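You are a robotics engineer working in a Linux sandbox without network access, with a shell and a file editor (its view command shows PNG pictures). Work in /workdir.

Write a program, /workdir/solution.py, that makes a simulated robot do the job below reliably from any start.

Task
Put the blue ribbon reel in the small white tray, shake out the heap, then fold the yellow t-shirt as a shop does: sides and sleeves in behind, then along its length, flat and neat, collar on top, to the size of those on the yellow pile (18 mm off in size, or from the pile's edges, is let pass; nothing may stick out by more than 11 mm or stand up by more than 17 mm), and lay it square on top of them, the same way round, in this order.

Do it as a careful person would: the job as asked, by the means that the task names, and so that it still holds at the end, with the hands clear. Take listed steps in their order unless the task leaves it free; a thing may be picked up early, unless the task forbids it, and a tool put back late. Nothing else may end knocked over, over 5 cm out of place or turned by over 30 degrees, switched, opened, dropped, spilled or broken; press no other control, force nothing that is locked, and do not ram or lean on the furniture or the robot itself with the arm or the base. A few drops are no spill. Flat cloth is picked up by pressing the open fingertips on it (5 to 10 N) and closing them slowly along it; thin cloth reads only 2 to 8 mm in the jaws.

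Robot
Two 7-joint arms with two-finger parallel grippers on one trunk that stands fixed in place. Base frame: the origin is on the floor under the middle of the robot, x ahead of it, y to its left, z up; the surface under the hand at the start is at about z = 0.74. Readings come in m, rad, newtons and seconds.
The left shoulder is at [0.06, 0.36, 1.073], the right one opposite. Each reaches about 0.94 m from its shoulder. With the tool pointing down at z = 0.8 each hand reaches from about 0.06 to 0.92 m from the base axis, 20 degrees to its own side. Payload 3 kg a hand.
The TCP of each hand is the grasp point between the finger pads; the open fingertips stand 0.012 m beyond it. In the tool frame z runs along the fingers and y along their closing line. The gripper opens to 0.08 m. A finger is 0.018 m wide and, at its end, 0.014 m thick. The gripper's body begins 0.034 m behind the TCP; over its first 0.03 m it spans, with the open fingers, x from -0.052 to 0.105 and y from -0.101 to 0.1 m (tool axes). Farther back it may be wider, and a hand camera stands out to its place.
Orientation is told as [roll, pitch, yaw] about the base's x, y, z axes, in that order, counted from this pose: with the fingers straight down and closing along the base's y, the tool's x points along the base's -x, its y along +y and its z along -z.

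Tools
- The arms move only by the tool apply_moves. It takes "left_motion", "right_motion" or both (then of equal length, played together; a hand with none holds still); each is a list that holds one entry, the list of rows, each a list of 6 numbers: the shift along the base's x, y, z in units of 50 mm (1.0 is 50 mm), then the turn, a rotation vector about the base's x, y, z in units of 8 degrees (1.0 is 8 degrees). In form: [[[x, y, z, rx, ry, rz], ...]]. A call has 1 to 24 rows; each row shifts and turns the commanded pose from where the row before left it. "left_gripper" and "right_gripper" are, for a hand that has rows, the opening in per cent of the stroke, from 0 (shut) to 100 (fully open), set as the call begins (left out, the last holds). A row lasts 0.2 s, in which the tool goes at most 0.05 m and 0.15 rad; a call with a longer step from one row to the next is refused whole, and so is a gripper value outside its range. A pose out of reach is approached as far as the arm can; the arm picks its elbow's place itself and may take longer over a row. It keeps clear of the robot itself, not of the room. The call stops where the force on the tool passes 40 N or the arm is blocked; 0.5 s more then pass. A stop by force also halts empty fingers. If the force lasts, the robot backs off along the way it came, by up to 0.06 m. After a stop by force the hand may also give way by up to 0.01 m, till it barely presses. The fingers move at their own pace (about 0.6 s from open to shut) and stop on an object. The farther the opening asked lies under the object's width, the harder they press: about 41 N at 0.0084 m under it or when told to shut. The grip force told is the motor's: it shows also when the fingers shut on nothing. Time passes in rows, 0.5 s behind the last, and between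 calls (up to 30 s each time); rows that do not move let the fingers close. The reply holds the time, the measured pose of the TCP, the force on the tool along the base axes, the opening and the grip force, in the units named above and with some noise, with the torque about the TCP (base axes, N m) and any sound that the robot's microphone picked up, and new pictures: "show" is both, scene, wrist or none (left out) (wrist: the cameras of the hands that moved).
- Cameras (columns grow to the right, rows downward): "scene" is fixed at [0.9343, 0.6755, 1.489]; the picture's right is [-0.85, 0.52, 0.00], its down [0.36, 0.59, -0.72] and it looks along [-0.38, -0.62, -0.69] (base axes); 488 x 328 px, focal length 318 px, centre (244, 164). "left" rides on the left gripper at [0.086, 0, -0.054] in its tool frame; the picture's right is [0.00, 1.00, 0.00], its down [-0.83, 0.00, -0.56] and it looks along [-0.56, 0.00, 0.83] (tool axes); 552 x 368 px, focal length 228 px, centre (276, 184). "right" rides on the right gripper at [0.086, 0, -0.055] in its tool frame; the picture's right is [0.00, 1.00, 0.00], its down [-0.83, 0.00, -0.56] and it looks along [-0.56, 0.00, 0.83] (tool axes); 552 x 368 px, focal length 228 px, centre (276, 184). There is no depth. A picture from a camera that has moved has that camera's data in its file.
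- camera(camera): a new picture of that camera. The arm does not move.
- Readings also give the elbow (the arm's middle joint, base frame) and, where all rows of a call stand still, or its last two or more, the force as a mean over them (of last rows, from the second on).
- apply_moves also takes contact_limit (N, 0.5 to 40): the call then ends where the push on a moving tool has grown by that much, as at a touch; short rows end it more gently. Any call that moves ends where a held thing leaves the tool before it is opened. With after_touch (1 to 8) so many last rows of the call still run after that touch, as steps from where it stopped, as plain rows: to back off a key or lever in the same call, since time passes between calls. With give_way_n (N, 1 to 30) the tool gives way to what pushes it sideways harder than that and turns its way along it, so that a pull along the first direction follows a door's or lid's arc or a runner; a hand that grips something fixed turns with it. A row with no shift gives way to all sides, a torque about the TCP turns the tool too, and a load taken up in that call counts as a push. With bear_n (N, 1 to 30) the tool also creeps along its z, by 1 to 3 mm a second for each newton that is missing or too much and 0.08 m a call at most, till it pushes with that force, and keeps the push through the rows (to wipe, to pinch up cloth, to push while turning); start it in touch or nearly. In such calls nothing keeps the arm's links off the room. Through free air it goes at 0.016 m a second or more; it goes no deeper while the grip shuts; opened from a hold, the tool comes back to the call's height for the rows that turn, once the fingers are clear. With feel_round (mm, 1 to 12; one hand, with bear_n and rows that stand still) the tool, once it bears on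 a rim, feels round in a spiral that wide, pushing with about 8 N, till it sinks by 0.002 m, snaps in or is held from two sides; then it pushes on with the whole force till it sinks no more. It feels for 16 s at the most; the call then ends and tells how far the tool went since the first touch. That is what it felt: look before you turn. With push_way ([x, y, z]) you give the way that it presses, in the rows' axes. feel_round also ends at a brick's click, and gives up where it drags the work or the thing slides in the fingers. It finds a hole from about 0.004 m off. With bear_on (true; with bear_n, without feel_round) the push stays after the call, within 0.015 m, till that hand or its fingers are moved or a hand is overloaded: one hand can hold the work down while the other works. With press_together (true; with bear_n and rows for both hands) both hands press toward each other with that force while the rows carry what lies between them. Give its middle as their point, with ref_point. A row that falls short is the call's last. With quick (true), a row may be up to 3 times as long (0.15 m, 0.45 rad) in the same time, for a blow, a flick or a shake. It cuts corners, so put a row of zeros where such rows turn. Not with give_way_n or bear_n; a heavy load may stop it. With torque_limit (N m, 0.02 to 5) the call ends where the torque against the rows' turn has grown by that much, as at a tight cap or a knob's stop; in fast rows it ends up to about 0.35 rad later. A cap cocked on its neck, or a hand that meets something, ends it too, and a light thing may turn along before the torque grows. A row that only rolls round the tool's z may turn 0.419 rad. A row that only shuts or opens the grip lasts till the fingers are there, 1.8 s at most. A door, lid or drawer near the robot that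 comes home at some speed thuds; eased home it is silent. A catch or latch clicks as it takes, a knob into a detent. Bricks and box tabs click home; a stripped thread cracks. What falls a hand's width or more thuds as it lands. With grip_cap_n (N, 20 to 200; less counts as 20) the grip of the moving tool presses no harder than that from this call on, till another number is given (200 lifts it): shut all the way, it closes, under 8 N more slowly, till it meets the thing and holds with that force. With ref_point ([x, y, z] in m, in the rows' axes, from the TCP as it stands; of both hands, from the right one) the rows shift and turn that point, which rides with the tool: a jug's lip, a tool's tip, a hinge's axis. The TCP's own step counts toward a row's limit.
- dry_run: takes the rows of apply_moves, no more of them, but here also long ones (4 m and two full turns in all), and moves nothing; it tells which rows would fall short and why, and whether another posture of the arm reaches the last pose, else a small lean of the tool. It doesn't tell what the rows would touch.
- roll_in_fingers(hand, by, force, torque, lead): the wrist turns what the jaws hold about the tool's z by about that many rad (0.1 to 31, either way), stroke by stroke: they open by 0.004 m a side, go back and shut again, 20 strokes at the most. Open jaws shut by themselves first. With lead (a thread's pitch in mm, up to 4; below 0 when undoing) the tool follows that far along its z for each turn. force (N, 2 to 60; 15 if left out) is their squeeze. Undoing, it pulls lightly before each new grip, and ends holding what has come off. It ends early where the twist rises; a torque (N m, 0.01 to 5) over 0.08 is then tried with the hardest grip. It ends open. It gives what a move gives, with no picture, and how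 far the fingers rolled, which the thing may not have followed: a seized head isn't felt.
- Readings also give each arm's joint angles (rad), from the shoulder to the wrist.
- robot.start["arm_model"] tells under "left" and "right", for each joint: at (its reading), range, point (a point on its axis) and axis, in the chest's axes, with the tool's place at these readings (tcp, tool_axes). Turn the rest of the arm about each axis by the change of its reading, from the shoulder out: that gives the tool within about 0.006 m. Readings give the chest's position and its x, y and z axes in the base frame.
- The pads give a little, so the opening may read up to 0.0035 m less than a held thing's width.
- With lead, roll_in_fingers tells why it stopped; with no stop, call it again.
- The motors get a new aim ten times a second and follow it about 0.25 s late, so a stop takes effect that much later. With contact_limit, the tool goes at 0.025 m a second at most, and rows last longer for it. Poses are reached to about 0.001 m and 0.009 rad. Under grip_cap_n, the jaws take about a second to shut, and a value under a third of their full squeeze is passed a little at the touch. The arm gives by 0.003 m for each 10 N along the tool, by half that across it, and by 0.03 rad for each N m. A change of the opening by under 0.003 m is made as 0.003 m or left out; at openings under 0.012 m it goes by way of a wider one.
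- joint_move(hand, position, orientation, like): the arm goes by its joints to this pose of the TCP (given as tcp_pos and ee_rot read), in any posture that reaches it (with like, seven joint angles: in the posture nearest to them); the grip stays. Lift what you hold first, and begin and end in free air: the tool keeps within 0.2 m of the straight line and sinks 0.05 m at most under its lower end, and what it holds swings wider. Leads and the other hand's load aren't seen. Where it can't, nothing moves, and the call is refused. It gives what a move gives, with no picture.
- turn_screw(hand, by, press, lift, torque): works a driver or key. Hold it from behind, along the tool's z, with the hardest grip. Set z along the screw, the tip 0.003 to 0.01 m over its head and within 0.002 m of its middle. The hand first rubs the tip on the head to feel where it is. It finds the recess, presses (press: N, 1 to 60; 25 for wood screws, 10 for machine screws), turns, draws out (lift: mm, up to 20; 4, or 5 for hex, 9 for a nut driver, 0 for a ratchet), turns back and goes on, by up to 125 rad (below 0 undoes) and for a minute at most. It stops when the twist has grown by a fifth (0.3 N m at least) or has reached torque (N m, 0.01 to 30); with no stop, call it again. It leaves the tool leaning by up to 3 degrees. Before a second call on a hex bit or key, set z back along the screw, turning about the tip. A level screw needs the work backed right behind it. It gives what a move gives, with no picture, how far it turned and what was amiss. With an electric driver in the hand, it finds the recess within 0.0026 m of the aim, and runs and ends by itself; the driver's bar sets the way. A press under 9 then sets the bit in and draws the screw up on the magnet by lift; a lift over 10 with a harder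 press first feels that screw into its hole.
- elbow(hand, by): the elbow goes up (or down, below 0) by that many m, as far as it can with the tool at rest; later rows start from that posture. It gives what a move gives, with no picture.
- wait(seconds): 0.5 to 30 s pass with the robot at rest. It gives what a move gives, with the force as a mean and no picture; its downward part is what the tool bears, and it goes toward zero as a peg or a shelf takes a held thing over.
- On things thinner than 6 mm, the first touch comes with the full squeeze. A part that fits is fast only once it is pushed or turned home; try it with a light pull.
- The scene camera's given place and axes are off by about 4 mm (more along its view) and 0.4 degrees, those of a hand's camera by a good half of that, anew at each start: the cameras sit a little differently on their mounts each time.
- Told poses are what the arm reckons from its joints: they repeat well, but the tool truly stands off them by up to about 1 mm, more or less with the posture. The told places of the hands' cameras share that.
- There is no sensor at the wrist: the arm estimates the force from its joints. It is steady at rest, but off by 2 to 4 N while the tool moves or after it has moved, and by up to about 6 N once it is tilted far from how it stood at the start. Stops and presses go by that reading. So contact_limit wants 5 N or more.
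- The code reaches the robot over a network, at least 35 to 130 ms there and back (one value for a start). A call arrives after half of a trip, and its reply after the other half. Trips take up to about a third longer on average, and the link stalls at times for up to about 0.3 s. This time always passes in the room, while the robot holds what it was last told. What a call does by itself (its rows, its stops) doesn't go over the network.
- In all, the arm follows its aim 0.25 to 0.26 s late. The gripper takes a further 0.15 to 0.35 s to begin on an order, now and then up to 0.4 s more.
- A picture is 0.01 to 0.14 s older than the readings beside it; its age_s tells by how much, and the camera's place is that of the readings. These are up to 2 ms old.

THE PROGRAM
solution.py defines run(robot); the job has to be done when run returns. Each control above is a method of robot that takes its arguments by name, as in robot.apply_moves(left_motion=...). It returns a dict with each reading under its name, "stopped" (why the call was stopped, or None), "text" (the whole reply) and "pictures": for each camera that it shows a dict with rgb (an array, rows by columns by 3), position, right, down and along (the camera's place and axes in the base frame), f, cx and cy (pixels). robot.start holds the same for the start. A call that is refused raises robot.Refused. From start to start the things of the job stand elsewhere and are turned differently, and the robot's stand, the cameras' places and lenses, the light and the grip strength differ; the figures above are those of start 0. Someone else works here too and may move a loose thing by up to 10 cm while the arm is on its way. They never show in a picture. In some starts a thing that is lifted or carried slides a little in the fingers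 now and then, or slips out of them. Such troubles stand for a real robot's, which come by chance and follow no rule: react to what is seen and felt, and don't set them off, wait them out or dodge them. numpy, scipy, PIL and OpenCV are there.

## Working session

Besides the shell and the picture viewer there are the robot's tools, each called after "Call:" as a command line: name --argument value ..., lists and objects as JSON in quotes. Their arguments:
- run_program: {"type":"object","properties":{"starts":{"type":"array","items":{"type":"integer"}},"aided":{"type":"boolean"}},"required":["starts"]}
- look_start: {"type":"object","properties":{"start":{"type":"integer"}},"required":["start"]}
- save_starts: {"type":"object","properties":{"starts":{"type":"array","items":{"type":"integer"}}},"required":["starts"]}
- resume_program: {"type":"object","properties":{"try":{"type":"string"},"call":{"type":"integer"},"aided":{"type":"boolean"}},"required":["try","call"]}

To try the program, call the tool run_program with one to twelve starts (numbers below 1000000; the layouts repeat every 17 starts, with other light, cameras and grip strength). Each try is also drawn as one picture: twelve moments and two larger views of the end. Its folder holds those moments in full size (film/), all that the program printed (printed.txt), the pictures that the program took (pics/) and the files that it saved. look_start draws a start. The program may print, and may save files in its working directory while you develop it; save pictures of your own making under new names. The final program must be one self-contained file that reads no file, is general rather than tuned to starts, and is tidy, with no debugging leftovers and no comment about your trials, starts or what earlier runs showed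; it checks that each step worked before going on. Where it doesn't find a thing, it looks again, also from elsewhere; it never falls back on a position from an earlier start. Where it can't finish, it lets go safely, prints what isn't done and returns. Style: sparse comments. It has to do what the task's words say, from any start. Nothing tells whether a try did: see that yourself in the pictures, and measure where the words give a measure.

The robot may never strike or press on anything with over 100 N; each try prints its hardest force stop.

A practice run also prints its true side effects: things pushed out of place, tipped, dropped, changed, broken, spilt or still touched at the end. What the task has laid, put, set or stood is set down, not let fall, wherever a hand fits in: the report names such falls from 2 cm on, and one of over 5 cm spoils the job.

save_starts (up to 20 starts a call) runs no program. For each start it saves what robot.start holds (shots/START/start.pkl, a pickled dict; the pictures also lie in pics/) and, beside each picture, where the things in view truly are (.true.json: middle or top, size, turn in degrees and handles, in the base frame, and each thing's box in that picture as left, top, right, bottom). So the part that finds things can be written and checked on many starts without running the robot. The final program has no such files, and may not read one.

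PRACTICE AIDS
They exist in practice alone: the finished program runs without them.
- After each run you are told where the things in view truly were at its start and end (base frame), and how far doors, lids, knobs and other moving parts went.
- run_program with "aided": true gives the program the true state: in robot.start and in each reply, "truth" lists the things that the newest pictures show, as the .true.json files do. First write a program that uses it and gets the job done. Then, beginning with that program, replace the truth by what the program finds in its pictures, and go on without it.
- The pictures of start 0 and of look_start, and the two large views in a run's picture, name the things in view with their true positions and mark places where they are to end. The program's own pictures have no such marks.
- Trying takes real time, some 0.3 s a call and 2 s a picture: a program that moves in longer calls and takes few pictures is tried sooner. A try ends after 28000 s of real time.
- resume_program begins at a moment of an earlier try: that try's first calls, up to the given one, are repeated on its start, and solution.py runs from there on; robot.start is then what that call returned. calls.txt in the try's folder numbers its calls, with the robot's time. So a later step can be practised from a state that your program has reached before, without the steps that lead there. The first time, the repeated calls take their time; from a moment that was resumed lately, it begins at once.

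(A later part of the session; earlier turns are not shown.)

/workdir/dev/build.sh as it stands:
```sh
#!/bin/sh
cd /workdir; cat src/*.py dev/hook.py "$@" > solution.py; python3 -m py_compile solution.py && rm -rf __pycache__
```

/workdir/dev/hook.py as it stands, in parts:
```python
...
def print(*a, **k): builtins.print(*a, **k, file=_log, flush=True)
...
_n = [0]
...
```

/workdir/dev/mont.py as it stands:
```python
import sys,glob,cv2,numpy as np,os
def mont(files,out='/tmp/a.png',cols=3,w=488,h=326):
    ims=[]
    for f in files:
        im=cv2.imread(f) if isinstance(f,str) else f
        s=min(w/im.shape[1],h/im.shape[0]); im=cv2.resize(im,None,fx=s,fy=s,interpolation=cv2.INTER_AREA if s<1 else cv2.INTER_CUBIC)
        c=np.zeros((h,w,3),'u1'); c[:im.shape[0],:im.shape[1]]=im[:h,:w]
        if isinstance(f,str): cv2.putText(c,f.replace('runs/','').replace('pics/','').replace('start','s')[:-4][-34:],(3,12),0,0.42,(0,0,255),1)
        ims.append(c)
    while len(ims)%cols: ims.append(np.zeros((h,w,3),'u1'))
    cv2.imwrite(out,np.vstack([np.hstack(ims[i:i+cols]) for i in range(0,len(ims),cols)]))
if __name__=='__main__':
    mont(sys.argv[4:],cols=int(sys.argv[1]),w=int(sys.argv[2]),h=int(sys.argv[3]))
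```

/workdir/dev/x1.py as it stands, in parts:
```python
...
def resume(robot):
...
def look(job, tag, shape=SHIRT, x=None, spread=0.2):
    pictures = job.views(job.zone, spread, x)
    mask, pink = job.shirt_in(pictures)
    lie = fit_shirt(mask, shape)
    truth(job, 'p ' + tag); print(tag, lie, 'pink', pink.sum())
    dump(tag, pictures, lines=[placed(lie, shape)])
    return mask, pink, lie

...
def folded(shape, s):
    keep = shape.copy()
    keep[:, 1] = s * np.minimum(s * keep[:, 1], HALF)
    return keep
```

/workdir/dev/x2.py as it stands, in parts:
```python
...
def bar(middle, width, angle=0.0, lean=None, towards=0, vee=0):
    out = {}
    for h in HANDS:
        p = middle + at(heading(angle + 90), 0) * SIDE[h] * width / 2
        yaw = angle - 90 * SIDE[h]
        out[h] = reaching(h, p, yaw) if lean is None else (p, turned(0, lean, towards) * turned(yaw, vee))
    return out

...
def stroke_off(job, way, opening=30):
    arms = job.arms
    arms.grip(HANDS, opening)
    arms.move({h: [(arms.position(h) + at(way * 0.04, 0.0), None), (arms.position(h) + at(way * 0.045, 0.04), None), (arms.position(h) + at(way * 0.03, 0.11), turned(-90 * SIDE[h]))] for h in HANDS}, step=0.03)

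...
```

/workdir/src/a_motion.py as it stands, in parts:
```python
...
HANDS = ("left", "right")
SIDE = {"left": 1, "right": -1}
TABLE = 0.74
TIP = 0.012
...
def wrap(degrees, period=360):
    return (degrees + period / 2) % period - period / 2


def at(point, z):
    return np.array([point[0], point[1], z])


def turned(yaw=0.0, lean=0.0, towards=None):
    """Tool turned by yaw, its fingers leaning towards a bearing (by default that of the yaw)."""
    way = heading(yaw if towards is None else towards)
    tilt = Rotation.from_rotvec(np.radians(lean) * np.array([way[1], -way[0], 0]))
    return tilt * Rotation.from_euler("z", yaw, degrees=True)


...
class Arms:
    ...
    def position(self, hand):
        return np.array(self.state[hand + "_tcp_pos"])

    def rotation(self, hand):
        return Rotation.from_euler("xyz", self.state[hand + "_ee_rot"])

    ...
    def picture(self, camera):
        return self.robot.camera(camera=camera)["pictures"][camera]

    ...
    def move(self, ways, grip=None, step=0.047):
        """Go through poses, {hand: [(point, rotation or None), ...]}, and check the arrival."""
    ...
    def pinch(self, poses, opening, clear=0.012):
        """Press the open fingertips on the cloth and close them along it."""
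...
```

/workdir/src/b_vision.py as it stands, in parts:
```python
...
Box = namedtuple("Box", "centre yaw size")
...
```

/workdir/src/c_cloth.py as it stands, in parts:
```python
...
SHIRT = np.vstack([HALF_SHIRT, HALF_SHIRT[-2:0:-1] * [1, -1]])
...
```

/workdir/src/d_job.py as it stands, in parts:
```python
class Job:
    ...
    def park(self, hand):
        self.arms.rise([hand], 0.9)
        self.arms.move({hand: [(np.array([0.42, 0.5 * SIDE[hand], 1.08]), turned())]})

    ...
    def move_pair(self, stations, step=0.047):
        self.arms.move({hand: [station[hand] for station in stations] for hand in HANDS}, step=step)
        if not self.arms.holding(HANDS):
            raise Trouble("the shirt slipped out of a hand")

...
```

```bash
cd /workdir; R=$(ls -d runs/* | tail -1); echo $R; cat $R/log.txt | cut -c1-330;  python3 dev/mont.py 3 520 350 $R/v*.png $R/pics/*scene.png $(ls $R/pics/*right.png | tail -1)
```

```text
runs/020_start9
  #1 t=250.4 wait {'seconds': 0.5} [0.039, 0.119, 1.292] [0.0791, -0.089, 1.2551]
  #116 t=251.3 {'left_gripper': 100.0, 'right_gripper': 100.0} l [0.45, 0.16, 1.221] [0, 10, 0] F[-0.1, 0.3, 0.0] g0.0798 r [0.451, -0.241, 1.22] [0, 10, 0] F[0.4, -1.4, 1.2] g0.0800  
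  #117 t=253.0 elbow {'hand': 'left', 'by': 0.3} [0.023, 0.2729, 1.3861] [0.081, -0.0899, 1.2561] 527] / right_elbow: [0.081, -0.0899, 1.2561] / chest position: [0.0, 0.0001, 1.073] / chest axes: [[1.0, 0.0, 0.0], [0.0, 1.0, -0.0001], [0.0, 0.0001, 1.0]]
  #118 t=255.2 elbow {'hand': 'right', 'by': 0.3} [0.023, 0.2718, 1.3851] [0.0139, -0.3011, 1.391] , approached as far as the arm can: row 1 / chest position: [0.0, -0.0001, 1.073] / chest axes: [[1.0, 0.0, 0.0], [0.0, 1.0, 0.0001], [0.0, -0.0001, 1.0]]
  #119 t=0.0 camera {'camera': 'left'} None None
  #120 t=0.0 camera {'camera': 'right'}
TRUE p begin yellow t-shirt {'own_corners': [[0.398, -0.272, 0.743], [0.636, -0.262, 0.742], [0.551, 0.122, 0.741], [0.294, 0.1, 0.746]], 'neck': [0.555, 0.208, 0.742], 'lies_open': 0.8, 'top_z': 0.764, 'centre': [0.536, -0.009, 0.745], 'corners': [[0.302, 0.109, 0.745], [0.398, -0.272, 0.743], [0.679, -0.264, 0.746], [0.678, 0.
begin Lie(centre=array([ 0.56244531, -0.02883933]), yaw=np.float64(90.97700127963355), match=np.float64(0.9318181818181818), overlap=np.float64(0.9369591411983788)) pink 1071
edge [0.11433593 0.11278331]
[array([0.46626514, 0.17655055]), array([ 0.47203618, -0.25291348])]
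  #121 t=259.0 {'left_gripper': 45.0, 'right_gripper': 45.0} l [0.467, 0.176, 0.949] [0, 0, -89] F[-1.0, 0.1, -1.3] g0.0358 r [0.472, -0.253, 0.951] [0, 0, 91] F[0.8, -0.3, -0.5] g0.0355  
  #122 t=260.8 {'left_gripper': 45.0, 'right_gripper': 45.0} l [0.466, 0.177, 0.768] [0, 0, -89] F[0.8, -0.7, -1.0] g0.0358 r [0.472, -0.252, 0.767] [0, 0, 91] F[0.2, 1.0, 1.9] g0.0355  
  #123 t=262.6 {'bear_n': 7} l [0.467, 0.177, 0.755] [0, 0, -89] F[-0.8, 1.7, 5.2] g0.0358 r [0.472, -0.252, 0.758] [0, 0, 91] F[-0.2, 0.7, 0.9] g0.0355  
  #124 t=263.9 {'bear_n': 7} l [0.467, 0.177, 0.754] [0, 0, -89] F[-0.6, 2.3, 7.9] g0.0358 r [0.472, -0.253, 0.755] [0, 0, 91] F[-2.3, 0.6, 3.9] g0.0355  
  #125 t=267.5 {'bear_n': 7, 'left_gripper': 0.0, 'right_gripper': 0.0} l [0.467, 0.176, 0.754] [0, 0, -89] F[-0.4, 0.1, 7.3] g0.0035 r [0.473, -0.252, 0.755] [0, 0, 91] F[0.4, -0.4, 7.0] g0.0035  
  #126 t=270.3 {} l [0.656, 0.182, 0.912] [0, 0, -89] F[-1.6, -0.4, 0.3] g0.0035 r [0.663, -0.251, 0.913] [0, 0, 91] F[-1.2, -0.2, 0.1] g0.0035  
  #127 t=0.0 camera {'camera': 'scene'}
  #128 t=273.3 {} l [0.473, 0.179, 0.772] [22, 0, -89] F[1.1, 0.3, -0.4] g0.0035 r [0.477, -0.254, 0.771] [-22, 0, 91] F[-1.3, 0.0, 1.2] g0.0035  
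  #129 t=275.1 {'left_gripper': 30.0, 'right_gripper': 30.0} l [0.472, 0.179, 0.772] [22, 0, -89] F[0.6, 0.5, -0.5] g0.0235 r [0.477, -0.254, 0.771] [-22, 0, 90] F[-0.5, -0.7, 1.5] g0.0245  
  #130 t=277.5 {} l [0.442, 0.179, 0.882] [0, 0, -90] F[0.0, -0.2, -2.0] g0.0235 r [0.447, -0.254, 0.881] [0, 0, 90] F[0.7, -0.1, 0.3] g0.0245  
  #131 t=280.5 {'left_gripper': 100.0, 'right_gripper': 100.0} l [0.45, 0.159, 1.22] [0, 10, 0] F[-0.1, 0.3, -1.8] g0.0800 r [0.45, -0.241, 1.22] [0, 10, 0] F[2.2, -0.7, 1.8] g0.0795  
  #132 t=282.0 elbow {'hand': 'left', 'by': 0.3} [0.075, 0.4022, 1.3969] [0.0631, -0.4551, 1.385] lbow: [0.0631, -0.4551, 1.385] / chest position: [-0.0001, -0.0001, 1.073] / chest axes: [[1.0, 0.0, 0.0001], [0.0, 1.0, 0.0001], [-0.0001, -0.0001, 1.0]]
  #133 t=283.1 elbow {'hand': 'right', 'by': 0.3} [0.075, 0.4019, 1.396] [0.0531, -0.4351, 1.391] ut of reach, approached as far as the arm can: row 1 / chest position: [0.0, 0.0, 1.073] / chest axes: [[1.0, 0.0, 0.0], [0.0, 1.0, 0.0], [0.0, 0.0, 1.0]]
  #134 t=0.0 camera {'camera': 'left'} None None
  #135 t=0.0 camera {'camera': 'right'}
TRUE p side2 yellow t-shirt {'own_corners': [[0.531, -0.272, 0.742], [0.636, -0.262, 0.742], [0.549, 0.122, 0.741], [0.596, 0.108, 0.745]], 'neck': [0.553, 0.21, 0.742], 'lies_open': 0.54, 'top_z': 0.767, 'centre': [0.569, -0.009, 0.747], 'corners': [[0.461, 0.201, 0.746], [0.469, -0.27, 0.745], [0.679, -0.264, 0.746], [0.674, 0
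side2 Lie(centre=array([ 0.57172642, -0.03038724]), yaw=np.float64(90.7001421523317), match=np.float64(0.9353448275862069), overlap=np.float64(0.9377914205781784)) pink 1026
Box(centre=array([ 0.57287656, -0.02896403]), yaw=np.float64(90.2616271674633), size=array([0.48965699, 0.22022602])) [0.11425992 0.10652192] [0.09287723 0.09721338]
  #136 t=288.0 {'left_gripper': 60.0, 'right_gripper': 60.0} l [0.423, 0.01, 1.047] [-1, 2, -35] F[-0.1, 1.0, -0.8] g0.0480 r [0.68, -0.065, 1.039] [2, 1, 111] F[0.1, 1.5, 1.1] g0.0477  left hand out of reach, approached as far as the arm can: row 14 (row 14: the arm would meet the other arm; short by 0.01 m and 0.035 rad)
TROUBLE the left hand did not arrive
  #137 t=0.0 camera {'camera': 'scene'}
```

View /tmp/a.png

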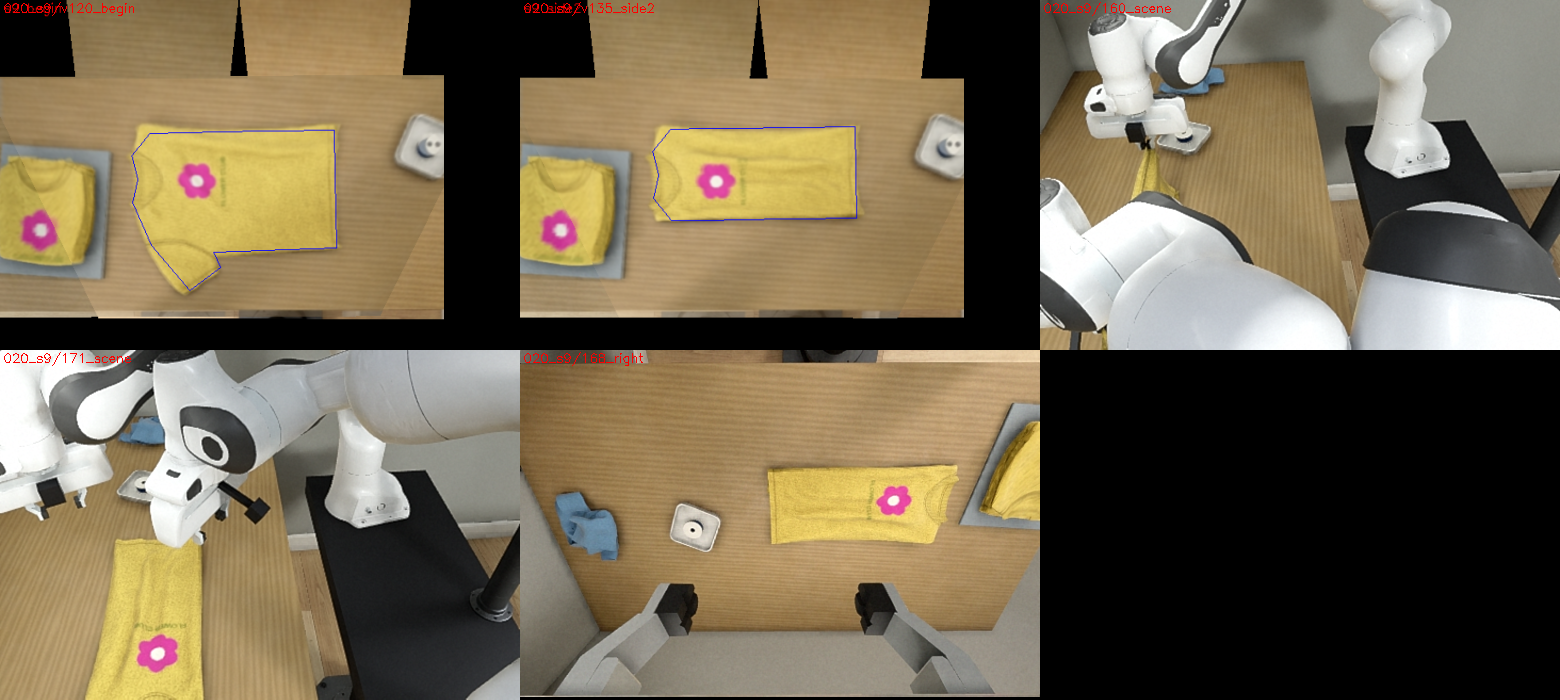

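```bash
cd /workdir; cat >> dev/x2.py <<'EOF'

def dry(job, stations):
    arms = job.arms; out = {}
    for h in HANDS:
        p, r = arms.position(h), arms.rotation(h); rr = []
        for st in stations:
            q, s = st[h]
            rr.append((np.r_[q - p, (s * r.inv()).as_rotvec()] / ([0.05] * 3 + [np.radians(8)] * 3)).tolist()); p, r = q, s
        out[h + '_motion'] = [rr]
    r = arms.robot.r.dry_run(**out); _n[0] += 1
    print('dry', {k: str(v)[:200] for k, v in r.items() if k != 'text'}, r['text'][:300].replace('\n', ' | '))
    return 'short' not in r['text']
EOF
cat > dev/e21.py <<'EOF'
def run(robot):
    job = resume(robot); arms = job.arms; _n[0] += 135
    try:
        box = Box(np.array([0.573, -0.029]), 90.3, np.array([0.49, 0.21]))
        angle = wrap(box.yaw); mid = box.centre
        def apart(st, d): return {h: (p + [0, d * SIDE[h], 0], r) for h, (p, r) in st.items()}
        def approach(v): return [apart(bar(at(mid, 1.05), 0.175, angle / 2, 0, 0, v), 0.16), apart(bar(at(mid, 0.87), 0.175, angle, 0, 0, v), 0.13), bar(at(mid, 0.86), 0.175, angle, 0, 0, v)]
        def lift(v, z): return [bar(at(mid, zz), 0.178, angle, 0, 0, v) for zz in (0.76, 0.85, 0.9, z)] + [bar(at(mid + (np.array([0.6, job.zone]) - mid) * p, z + (1.03 - z) * min(1, 2 * p)), 0.178, angle * (1 - p), 0, 0, v) for p in (0.2, 0.4, 0.7, 1)]
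        ok = []
        for v in (8, 14):
            for z in (1.02, 0.97, 0.92):
                print(v, z)
                if dry(job, approach(v) + lift(v, z)): ok.append((v, z))
        v, z = max(ok, key=lambda o: o[1] - o[0] * 1e-4); print('chosen', v, z)
        arms.move({h: [st[h] for st in approach(v)] for h in HANDS}, 60)
        arms.pinch(bar(at(mid, TABLE + TIP), 0.175, angle, 0, 0, v), 60, clear=0.025)
        job.move_pair(lift(v, z)[1:4], 0.03)
        arms.picture('scene')
        job.move_pair(lift(v, z)[4:], 0.03)
        arms.picture('scene')
        job.move_pair([bar(np.array([x, job.zone, z]), 0.178, 0, lean, 0, 8) for x, z, lean in ((0.72, 1.0, 0), (0.69, 0.97, 0), (0.57, 0.86, 5), (0.48, 0.795, 15), (0.45, 0.782, 22))], 0.025)
        arms.picture('scene')
        stroke_off(job, np.array([-1.0, 0]), 45)
        look(job, 'packet', folded(folded(SHIRT, 1), -1))
        job.park('left')
        arms.move({'right': [(np.array([0.65, job.zone, 0.92]), turned(0, 0))]}); arms.picture('right'); arms.picture('scene')
    except Trouble as t:
        print('TROUBLE', t); arms.picture('scene')
EOF
dev/build.sh dev/x1.py dev/x2.py dev/e21.py
```

```text
(no output)
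```

Call:
resume_program --try "020_start9" --call 135 --aided true

```text
start 9: the program crashed; ended at 285 s after 7 calls; force stops 0; side effects: tee board was pushed out of place; picture: runs/021_start9/film.png
truly, at the start (base frame, m): blue ribbon reel middle [0.393, 0.111, 0.8], turned -94.0 degrees; small white tray top [0.628, -0.473, 0.744], turned -113.0 degrees; yellow t-shirt middle [0.504, -0.203, 0.776], its own corners (two of the hem, then the upper outer ends) [[0.431, -0.199, 0.743], [0.516, -0.181, 0.76], [0.52, -0.304, 0.741], [0.45, -0.126, 0.741]], the middle of its top edge [0.597, -0.251, 0.742], 17% lying open; folded yellow t-shirt middle [0.459, 0.105, 0.779], turned -94.0 degrees; grey pile mat middle [0.463, 0.105, 0.744], turned -94.0 degrees; small white tray middle [0.628, -0.473, 0.75], turned -113.0 degrees; blue linen napkin middle [0.627, -0.76, 0.76], its own corners [[0.615, -0.762, 0.741], [0.555, -0.816, 0.741], [0.644, -0.792, 0.787], [0.743, -0.737, 0.741]], 16% lying open
truly, at the end (base frame, m): blue ribbon reel middle [0.629, -0.476, 0.755], turned -156.0 degrees; small white tray top [0.628, -0.473, 0.744], turned -113.0 degrees; yellow t-shirt middle [0.569, -0.009, 0.747], its own corners (two of the hem, then the upper outer ends) [[0.531, -0.272, 0.742], [0.636, -0.262, 0.742], [0.549, 0.122, 0.741], [0.596, 0.108, 0.745]], the middle of its top edge [0.553, 0.21, 0.742], 54% lying open
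Traceback (most recent call last):
  File "solution.py", line 911, in run
    v, z = max(ok, key=lambda o: o[1] - o[0] * 1e-4); print('chosen', v, z)
           ~~~^^^^^^^^^^^^^^^^^^^^^^^^^^^^^^^^^^^^^^
ValueError: max() iterable argument is empty
```

```bash
cd /workdir; R=$(ls -d runs/* | tail -1); echo $R; cat $R/log.txt | cut -c1-420;  python3 dev/mont.py 3 520 350 $R/v*.png $R/pics/*scene.png $(ls $R/pics/*right.png | tail -1)
```

```text
runs/021_start9
  #1 t=284.5 wait {'seconds': 0.5} [0.075, 0.402, 1.396] [0.0528, -0.4352, 1.391]
8 1.02
dry {'stopped': 'None', 'left hand would fall short': 'row 3 (row 3: the arm would meet the other arm; short by 0.052 m and 0.0 rad; another posture of the arm reaches the last pose)', 'truth': "[{'name': 'blue ribbon reel', 'centre': [0.629, -0.476, 0.755], 'size': [0.05, 0.05, 0.022], 'yaw': -156.0, 'tilt': 0, 'foot_top_z': [0.744, 0.766]}, {'name': 'small white tray', 'top': [0.628, -0.473", 'pictures': '{}'} left
8 0.97
dry {'stopped': 'None', 'left hand would fall short': 'row 3 (row 3: the arm would meet the other arm; short by 0.052 m and 0.0 rad; another posture of the arm reaches the last pose)', 'truth': "[{'name': 'blue ribbon reel', 'centre': [0.629, -0.476, 0.755], 'size': [0.05, 0.05, 0.022], 'yaw': -156.0, 'tilt': 0, 'foot_top_z': [0.744, 0.766]}, {'name': 'small white tray', 'top': [0.628, -0.473", 'pictures': '{}'} left
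8 0.92
dry {'stopped': 'None', 'left hand would fall short': 'row 3 (row 3: the arm would meet the other arm; short by 0.052 m and 0.0 rad; another posture of the arm reaches the last pose)', 'truth': "[{'name': 'blue ribbon reel', 'centre': [0.629, -0.476, 0.755], 'size': [0.05, 0.05, 0.022], 'yaw': -156.0, 'tilt': 0, 'foot_top_z': [0.744, 0.766]}, {'name': 'small white tray', 'top': [0.628, -0.473", 'pictures': '{}'} left
14 1.02
dry {'stopped': 'None', 'left hand would fall short': 'row 6, 7, 8 (row 6: the arm would meet the other arm; short by 0.023 m and 0.0 rad; another posture of the arm reaches the last pose)', 'truth': "[{'name': 'blue ribbon reel', 'centre': [0.629, -0.476, 0.755], 'size': [0.05, 0.05, 0.022], 'yaw': -156.0, 'tilt': 0, 'foot_top_z': [0.744, 0.766]}, {'name': 'small white tray', 'top': [0.628, -0.473", 'pictures': '{}'
14 0.97
dry {'stopped': 'None', 'left hand would fall short': 'row 6, 7, 8 (row 6: the arm would meet the other arm; short by 0.023 m and 0.0 rad; another posture of the arm reaches the last pose)', 'truth': "[{'name': 'blue ribbon reel', 'centre': [0.629, -0.476, 0.755], 'size': [0.05, 0.05, 0.022], 'yaw': -156.0, 'tilt': 0, 'foot_top_z': [0.744, 0.766]}, {'name': 'small white tray', 'top': [0.628, -0.473", 'pictures': '{}'
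14 0.92
dry {'stopped': 'None', 'left hand would fall short': 'row 6, 7, 8 (row 6: the arm would meet the other arm; short by 0.023 m and 0.0 rad; another posture of the arm reaches the last pose)', 'truth': "[{'name': 'blue ribbon reel', 'centre': [0.629, -0.476, 0.755], 'size': [0.05, 0.05, 0.022], 'yaw': -156.0, 'tilt': 0, 'foot_top_z': [0.744, 0.766]}, {'name': 'small white tray', 'top': [0.628, -0.473", 'pictures': '{}'[ WARN:0@0.013] global loadsave.cpp:275 findDecoder imread_('runs/021_start9/v*.png'): can't open/read file: check file path/integrity
Traceback (most recent call last):
  File "/workdir/dev/mont.py", line 13, in <module>
    mont(sys.argv[4:],cols=int(sys.argv[1]),w=int(sys.argv[2]),h=int(sys.argv[3]))
    ~~~~^^^^^^^^^^^^^^^^^^^^^^^^^^^^^^^^^^^^^^^^^^^^^^^^^^^^^^^^^^^^^^^^^^^^^^^^^^
  File "/workdir/dev/mont.py", line 6, in mont
    s=min(w/im.shape[1],h/im.shape[0]); im=cv2.resize(im,None,fx=s,fy=s,interpolation=cv2.INTER_AREA if s<1 else cv2.INTER_CUBIC)
            ^^^^^^^^
AttributeError: 'NoneType' object has no attribute 'shape'
```

View /tmp/a.png

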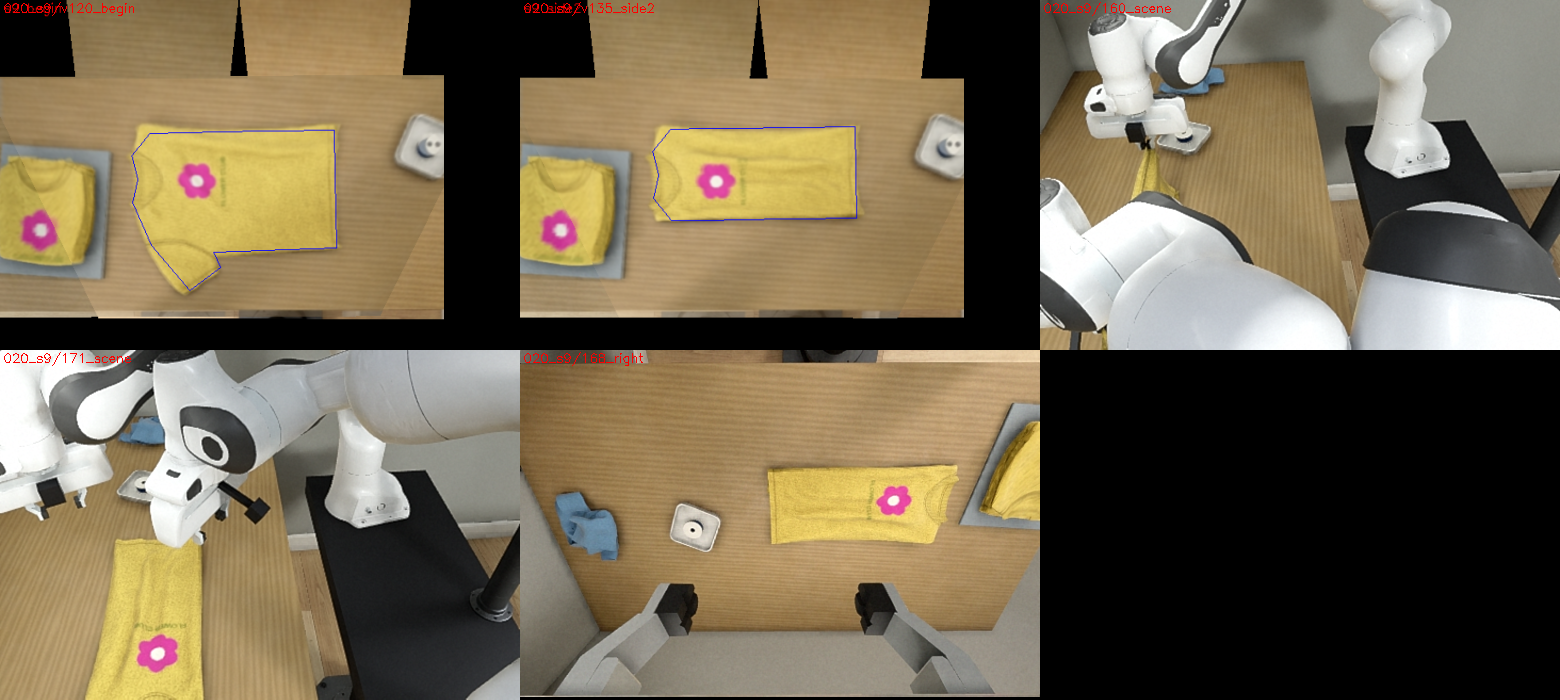

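```bash
cd /workdir; python3 - <<'EOF'
import json,glob
rows={}
for f in glob.glob('shots/*/**/*.true.json',recursive=True):
    s=int(f.split('/')[1]); d=rows.setdefault(s,{})
    for t in json.load(open(f))['things']:
        if 'centre' in t: d.setdefault(t['name'],t)
for s in sorted(rows,key=lambda s:(s%17,s)):
    d=rows[s]; g=lambda n:(d[n]['centre'][:2],d[n].get('yaw')) if n in d else None
    m=g('grey pile mat')
    print(s, s%17,'mat',m[0],m[1]+90,'tray',g('small white tray'),'heap',g('yellow t-shirt')[0],'napkin',g('blue linen napkin'), [n for n in d if n not in('grey pile mat','small white tray','yellow t-shirt','blue linen napkin','folded yellow t-shirt','blue ribbon reel')])
EOF
grep -h -m1 "Box" runs/011_*/log.txt runs/015*/log.txt | cut -c1-120; sed -n 1,30p dev/t_survey.py
```

```text
0 0 mat [0.525, 0.065] -3.0 tray ([0.671, -0.472], -53.0) heap [0.749, 0.419] napkin None []
1 1 mat [0.582, 0.033] 14.0 tray None heap [0.808, 0.372] napkin None []
2 2 mat [0.48, 0.142] 2.0 tray None heap [0.602, 0.465] napkin None []
3 3 mat [0.468, -0.206] 18.0 tray ([0.639, -0.71], -63.0) heap [0.707, 0.171] napkin None []
4 4 mat [0.526, 0.087] 12.0 tray None heap [0.758, 0.426] napkin None []
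5 5 mat [0.556, 0.129] -7.0 tray None heap [0.742, 0.422] napkin None []
6 6 mat [0.537, 0.222] 0.0 tray ([0.715, -0.345], -95.0) heap [0.745, 0.526] napkin None []
7 7 mat [0.583, 0.083] -10.0 tray None heap [0.722, 0.375] napkin None []
8 8 mat [0.469, 0.182] -9.0 tray None heap [0.701, 0.466] napkin None []
9 9 mat [0.463, 0.105] -4.0 tray ([0.628, -0.473], -113.0) heap [0.504, -0.203] napkin ([0.627, -0.76], None) []
10 10 mat [0.621, 0.025] -23.0 tray None heap [0.794, 0.329] napkin None []
11 11 mat [0.611, 0.093] -10.0 tray None heap [0.794, 0.368] napkin None []
12 12 mat [0.61, 0.097] 19.0 tray None heap [0.654, -0.253] napkin None []
13 13 mat [0.55, 0.201] -8.0 tray None heap [0.746, 0.473] napkin None []
14 14 mat [0.546, 0.091] -15.0 tray None heap [0.734, 0.428] napkin None []
15 15 mat [0.581, -0.152] -1.0 tray None heap [0.806, 0.17] napkin None []
16 16 mat [0.599, -0.003] 26.0 tray None heap [0.8, 0.366] napkin None []
0.35 0.43000000000000016 Box(centre=array([0.62185986, 0.03083581]), yaw=-22.95409393310547, size=array([0.30280819, 0.2
0.35 0.482 Box(centre=array([ 0.60269709, -0.00692587]), yaw=26.053495407104492, size=array([0.30365391, 0.25246597])) B
0.25 0.28200000000000003 Box(centre=array([ 0.47346936, -0.20465501]), yaw=17.878679275512695, size=array([0.30423978, 0
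0.252 0.534 Box(centre=array([0.46513353, 0.10390292]), yaw=-4.014183044433594, size=array([0.3094495 , 0.26100725])) Bo
import sys,json,pickle,time; sys.path.insert(0,'/workdir/dev')
from util import loadpic
exec(open('src/a_motion.py').read()+open('src/b_vision.py').read())
for s in (0,1,2,3,8,9,10,11,12,14,15,16):
    P=[loadpic(f'runs/011_start{s}/pics/00{i}_{h}.png') for i,h in ((2,'left'),(3,'right'))]
    t=time.process_time()
    r=[find_pile(p) for p in P]
    print(s,*[x and (x[0].centre.round(3),round(x[0].yaw),x[0].size.round(3),x[1].centre.round(3),round(x[1].yaw),x[1].size.round(3)) for x in r],sep='\n   ')
    mat=[x for x in r if x][0][0]; M=[Map(p,TABLE) for p in P]
    left=find_edge(M,1,(mat.centre[1]+0.17,0.8),(mat.centre[0]-0.15,mat.centre[0]+0.5))
    near=find_edge(M,0,(mat.centre[0],0.15),(-0.6,left))
    reg=(GRID[...,0]>near)&(GRID[...,0]<near+0.7)&(GRID[...,1]<left)
    print('   left %.3f near %.3f (%.3f)'%(left,near,mat.centre[0]-near),'reel',[find_reel(p,PILE_TOP+0.022,reg) for p in P],'tray',[find_tray(p,reg) for p in P][1],round(time.process_time()-t,2))
```

```bash
cd /workdir; python3 - <<'EOF'
s=open('dev/x2.py').read()
s=s.replace("""print('dry', {k: str(v)[:200] for k, v in r.items() if k != 'text'}, r['text'][:300].replace('\\n', ' | '))""","""print('dry', r['text'][:130].replace('\\n', ' | '))""")
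open('dev/x2.py','w').write(s)
s=open('dev/e21.py').read()
a=s.index("        def lift(v, z)"); b=s.index("        arms.move({h: [st[h] for st in approach")
s=s[:a]+'''        def tilt(st, t): return {h: (p, turned(0, t, -90 * SIDE[h]) * r) for h, (p, r) in st.items()}
        def lift(v, o):
            t, early = o
            return [tilt(bar(at(mid + [0, sh * early / 30], zz), 0.178, angle - early * k, 0, 0, v), t * k) for zz, k, sh in ((0.76, 0, 0), (0.84, 0.4, 0), (0.92, 0.8, 0.02), (1.01, 1, 0.04))] + [tilt(bar(at(mid + (np.array([0.6, job.zone]) - mid) * p, 1.02), 0.178, (angle - early) * (1 - p), 0, 0, v), t * (1 - p)) for p in (0.2, 0.4, 0.7, 1)]
        v = 14
        for z in ((8, 0), (14, 0), (0, 15), (8, 15), (14, 25), (20, 30)):
            print(z)
            if dry(job, approach(v) + lift(v, z)): break
'''+s[b:]
open('dev/e22.py','w').write(s)
EOF
dev/build.sh dev/x1.py dev/x2.py dev/e22.py
```

```text
(no output)
```

Call:
resume_program --try "020_start9" --call 135 --aided true

```text
start 9: the program ran to its end; ended at 318 s after 17 calls; force stops 0; side effects: tee board was pushed out of place; picture: runs/022_start9/film.png
truly, at the start (base frame, m): blue ribbon reel middle [0.393, 0.111, 0.8], turned -94.0 degrees; small white tray top [0.628, -0.473, 0.744], turned -113.0 degrees; yellow t-shirt middle [0.504, -0.203, 0.776], its own corners (two of the hem, then the upper outer ends) [[0.431, -0.199, 0.743], [0.516, -0.181, 0.76], [0.52, -0.304, 0.741], [0.45, -0.126, 0.741]], the middle of its top edge [0.597, -0.251, 0.742], 17% lying open; folded yellow t-shirt middle [0.459, 0.105, 0.779], turned -94.0 degrees; grey pile mat middle [0.463, 0.105, 0.744], turned -94.0 degrees; small white tray middle [0.628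, -0.473, 0.75], turned -113.0 degrees; blue linen napkin middle [0.627, -0.76, 0.76], its own corners [[0.615, -0.762, 0.741], [0.555, -0.816, 0.741], [0.644, -0.792, 0.787], [0.743, -0.737, 0.741]], 16% lying open
truly, at the end (base frame, m): blue ribbon reel middle [0.629, -0.476, 0.755], turned -156.0 degrees; small white tray top [0.628, -0.473, 0.744], turned -113.0 degrees; yellow t-shirt middle [0.558, -0.033, 0.752], its own corners (two of the hem, then the upper outer ends) [[0.676, 0.07, 0.755], [0.653, -0.152, 0.753], [0.63, -0.095, 0.747], [0.624, -0.032, 0.745]], the middle of its top edge [0.684, -0.013, 0.742], 33% lying open; folded yellow t-shirt middle [0.479, 0.396, 0.779], turned -93.0 degrees; folded yellow t-shirt middle [0.485, 0.395, 0.758], turned -95.0 degrees; grey pile mat middle [0.483, 0.396, 0.744], turned -94.0 degrees; small white tray middle [0.628, -0.473, 0.75], turned -113.0 degrees
```

```bash
cd /workdir; R=$(ls -d runs/* | tail -1); echo $R; cat $R/log.txt | cut -c1-420; rm /tmp/a.png; python3 dev/mont.py 3 520 350 $(ls $R/v*.png $R/pics/*scene.png) $(ls $R/pics/*right.png | tail -1)
```

```text
runs/022_start9
  #1 t=284.5 wait {'seconds': 0.5} [0.0751, 0.4018, 1.396] [0.0527, -0.4347, 1.3911]
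(8, 0)
dry every row is in reach
  #138 t=290.2 {'left_gripper': 60.0, 'right_gripper': 60.0} l [0.486, 0.056, 0.866] [0, -14, 0] F[0.1, 1.7, -2.5] g0.0480 r [0.659, -0.114, 0.865] [0, -14, -180] F[0.8, 0.1, -0.7] g0.0477  
  #139 t=291.2 {'left_gripper': 60.0, 'right_gripper': 60.0} l [0.486, -0.031, 0.859] [0, -14, 0] F[0.1, 1.4, 0.2] g0.0480 r [0.66, -0.028, 0.858] [0, -14, -180] F[-1.1, 0.9, -1.6] g0.0477  
  #140 t=292.4 {'left_gripper': 60.0, 'right_gripper': 60.0} l [0.48, -0.029, 0.778] [0, -14, 0] F[0.2, 0.5, -1.1] g0.0480 r [0.667, -0.028, 0.779] [0, -14, -180] F[0.0, 0.2, 1.7] g0.0477  
  #141 t=294.9 {'bear_n': 7} l [0.485, -0.029, 0.758] [0, -14, 0] F[-0.8, 1.0, 2.3] g0.0480 r [0.662, -0.029, 0.759] [0, -14, -180] F[-2.0, 3.4, 1.5] g0.0477  
  #142 t=296.1 {'bear_n': 7} l [0.485, -0.029, 0.758] [0, -14, 0] F[-1.8, 2.1, 6.3] g0.0480 r [0.661, -0.028, 0.756] [0, -14, -180] F[1.5, 1.2, 6.5] g0.0477  
  #143 t=300.1 {'bear_n': 7, 'left_gripper': 0.0, 'right_gripper': 0.0} l [0.486, -0.029, 0.758] [-1, -14, 1] F[0.1, -0.7, 5.4] g0.0050 r [0.662, -0.029, 0.756] [0, -14, -180] F[0.0, -1.0, 7.6] g0.0040  
  #144 t=302.7 {} l [0.483, -0.029, 1.007] [-8, -14, 2] F[-0.5, -0.4, -2.2] g0.0048 r [0.661, -0.029, 1.007] [-8, -14, -178] F[0.0, -0.9, 1.7] g0.0038  
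  #145 t=0.0 camera {'camera': 'scene'}
  #146 t=307.2 {} l [0.599, 0.048, 1.019] [0, -14, -90] F[-0.6, 0.6, -1.1] g0.0046 r [0.6, -0.129, 1.02] [0, -14, 90] F[-0.5, 0.4, -1.9] g0.0037  
  #147 t=0.0 camera {'camera': 'scene'}
  #148 t=312.6 {} l [0.451, 0.05, 0.782] [22, -8, -93] F[1.3, 0.3, -0.7] g0.0045 r [0.45, -0.13, 0.782] [-22, -7, 93] F[-1.4, 1.2, -0.2] g0.0035  
  #149 t=0.0 camera {'camera': 'scene'}
  #150 t=315.4 {'left_gripper': 45.0, 'right_gripper': 45.0} l [0.451, 0.05, 0.782] [22, -8, -93] F[0.8, 0.4, -1.3] g0.0355 r [0.45, -0.129, 0.782] [-22, -7, 93] F[-0.3, -0.1, 1.2] g0.0355  
  #151 t=318.2 {} l [0.42, 0.051, 0.893] [0, 0, -90] F[-0.2, -1.1, -1.4] g0.0355 r [0.415, -0.129, 0.871] [-7, -3, 91] F[-0.2, 0.1, 1.2] g0.0355  right hand out of reach, approached as far as the arm can: row 7 (row 7: joint 6, 7 at its end (1 is at the shoulder); short by 0.022 m and 0.122 rad)
TROUBLE the right hand did not arrive
  #152 t=0.0 camera {'camera': 'scene'}ls: cannot access 'runs/022_start9/v*.png': No such file or directory
```

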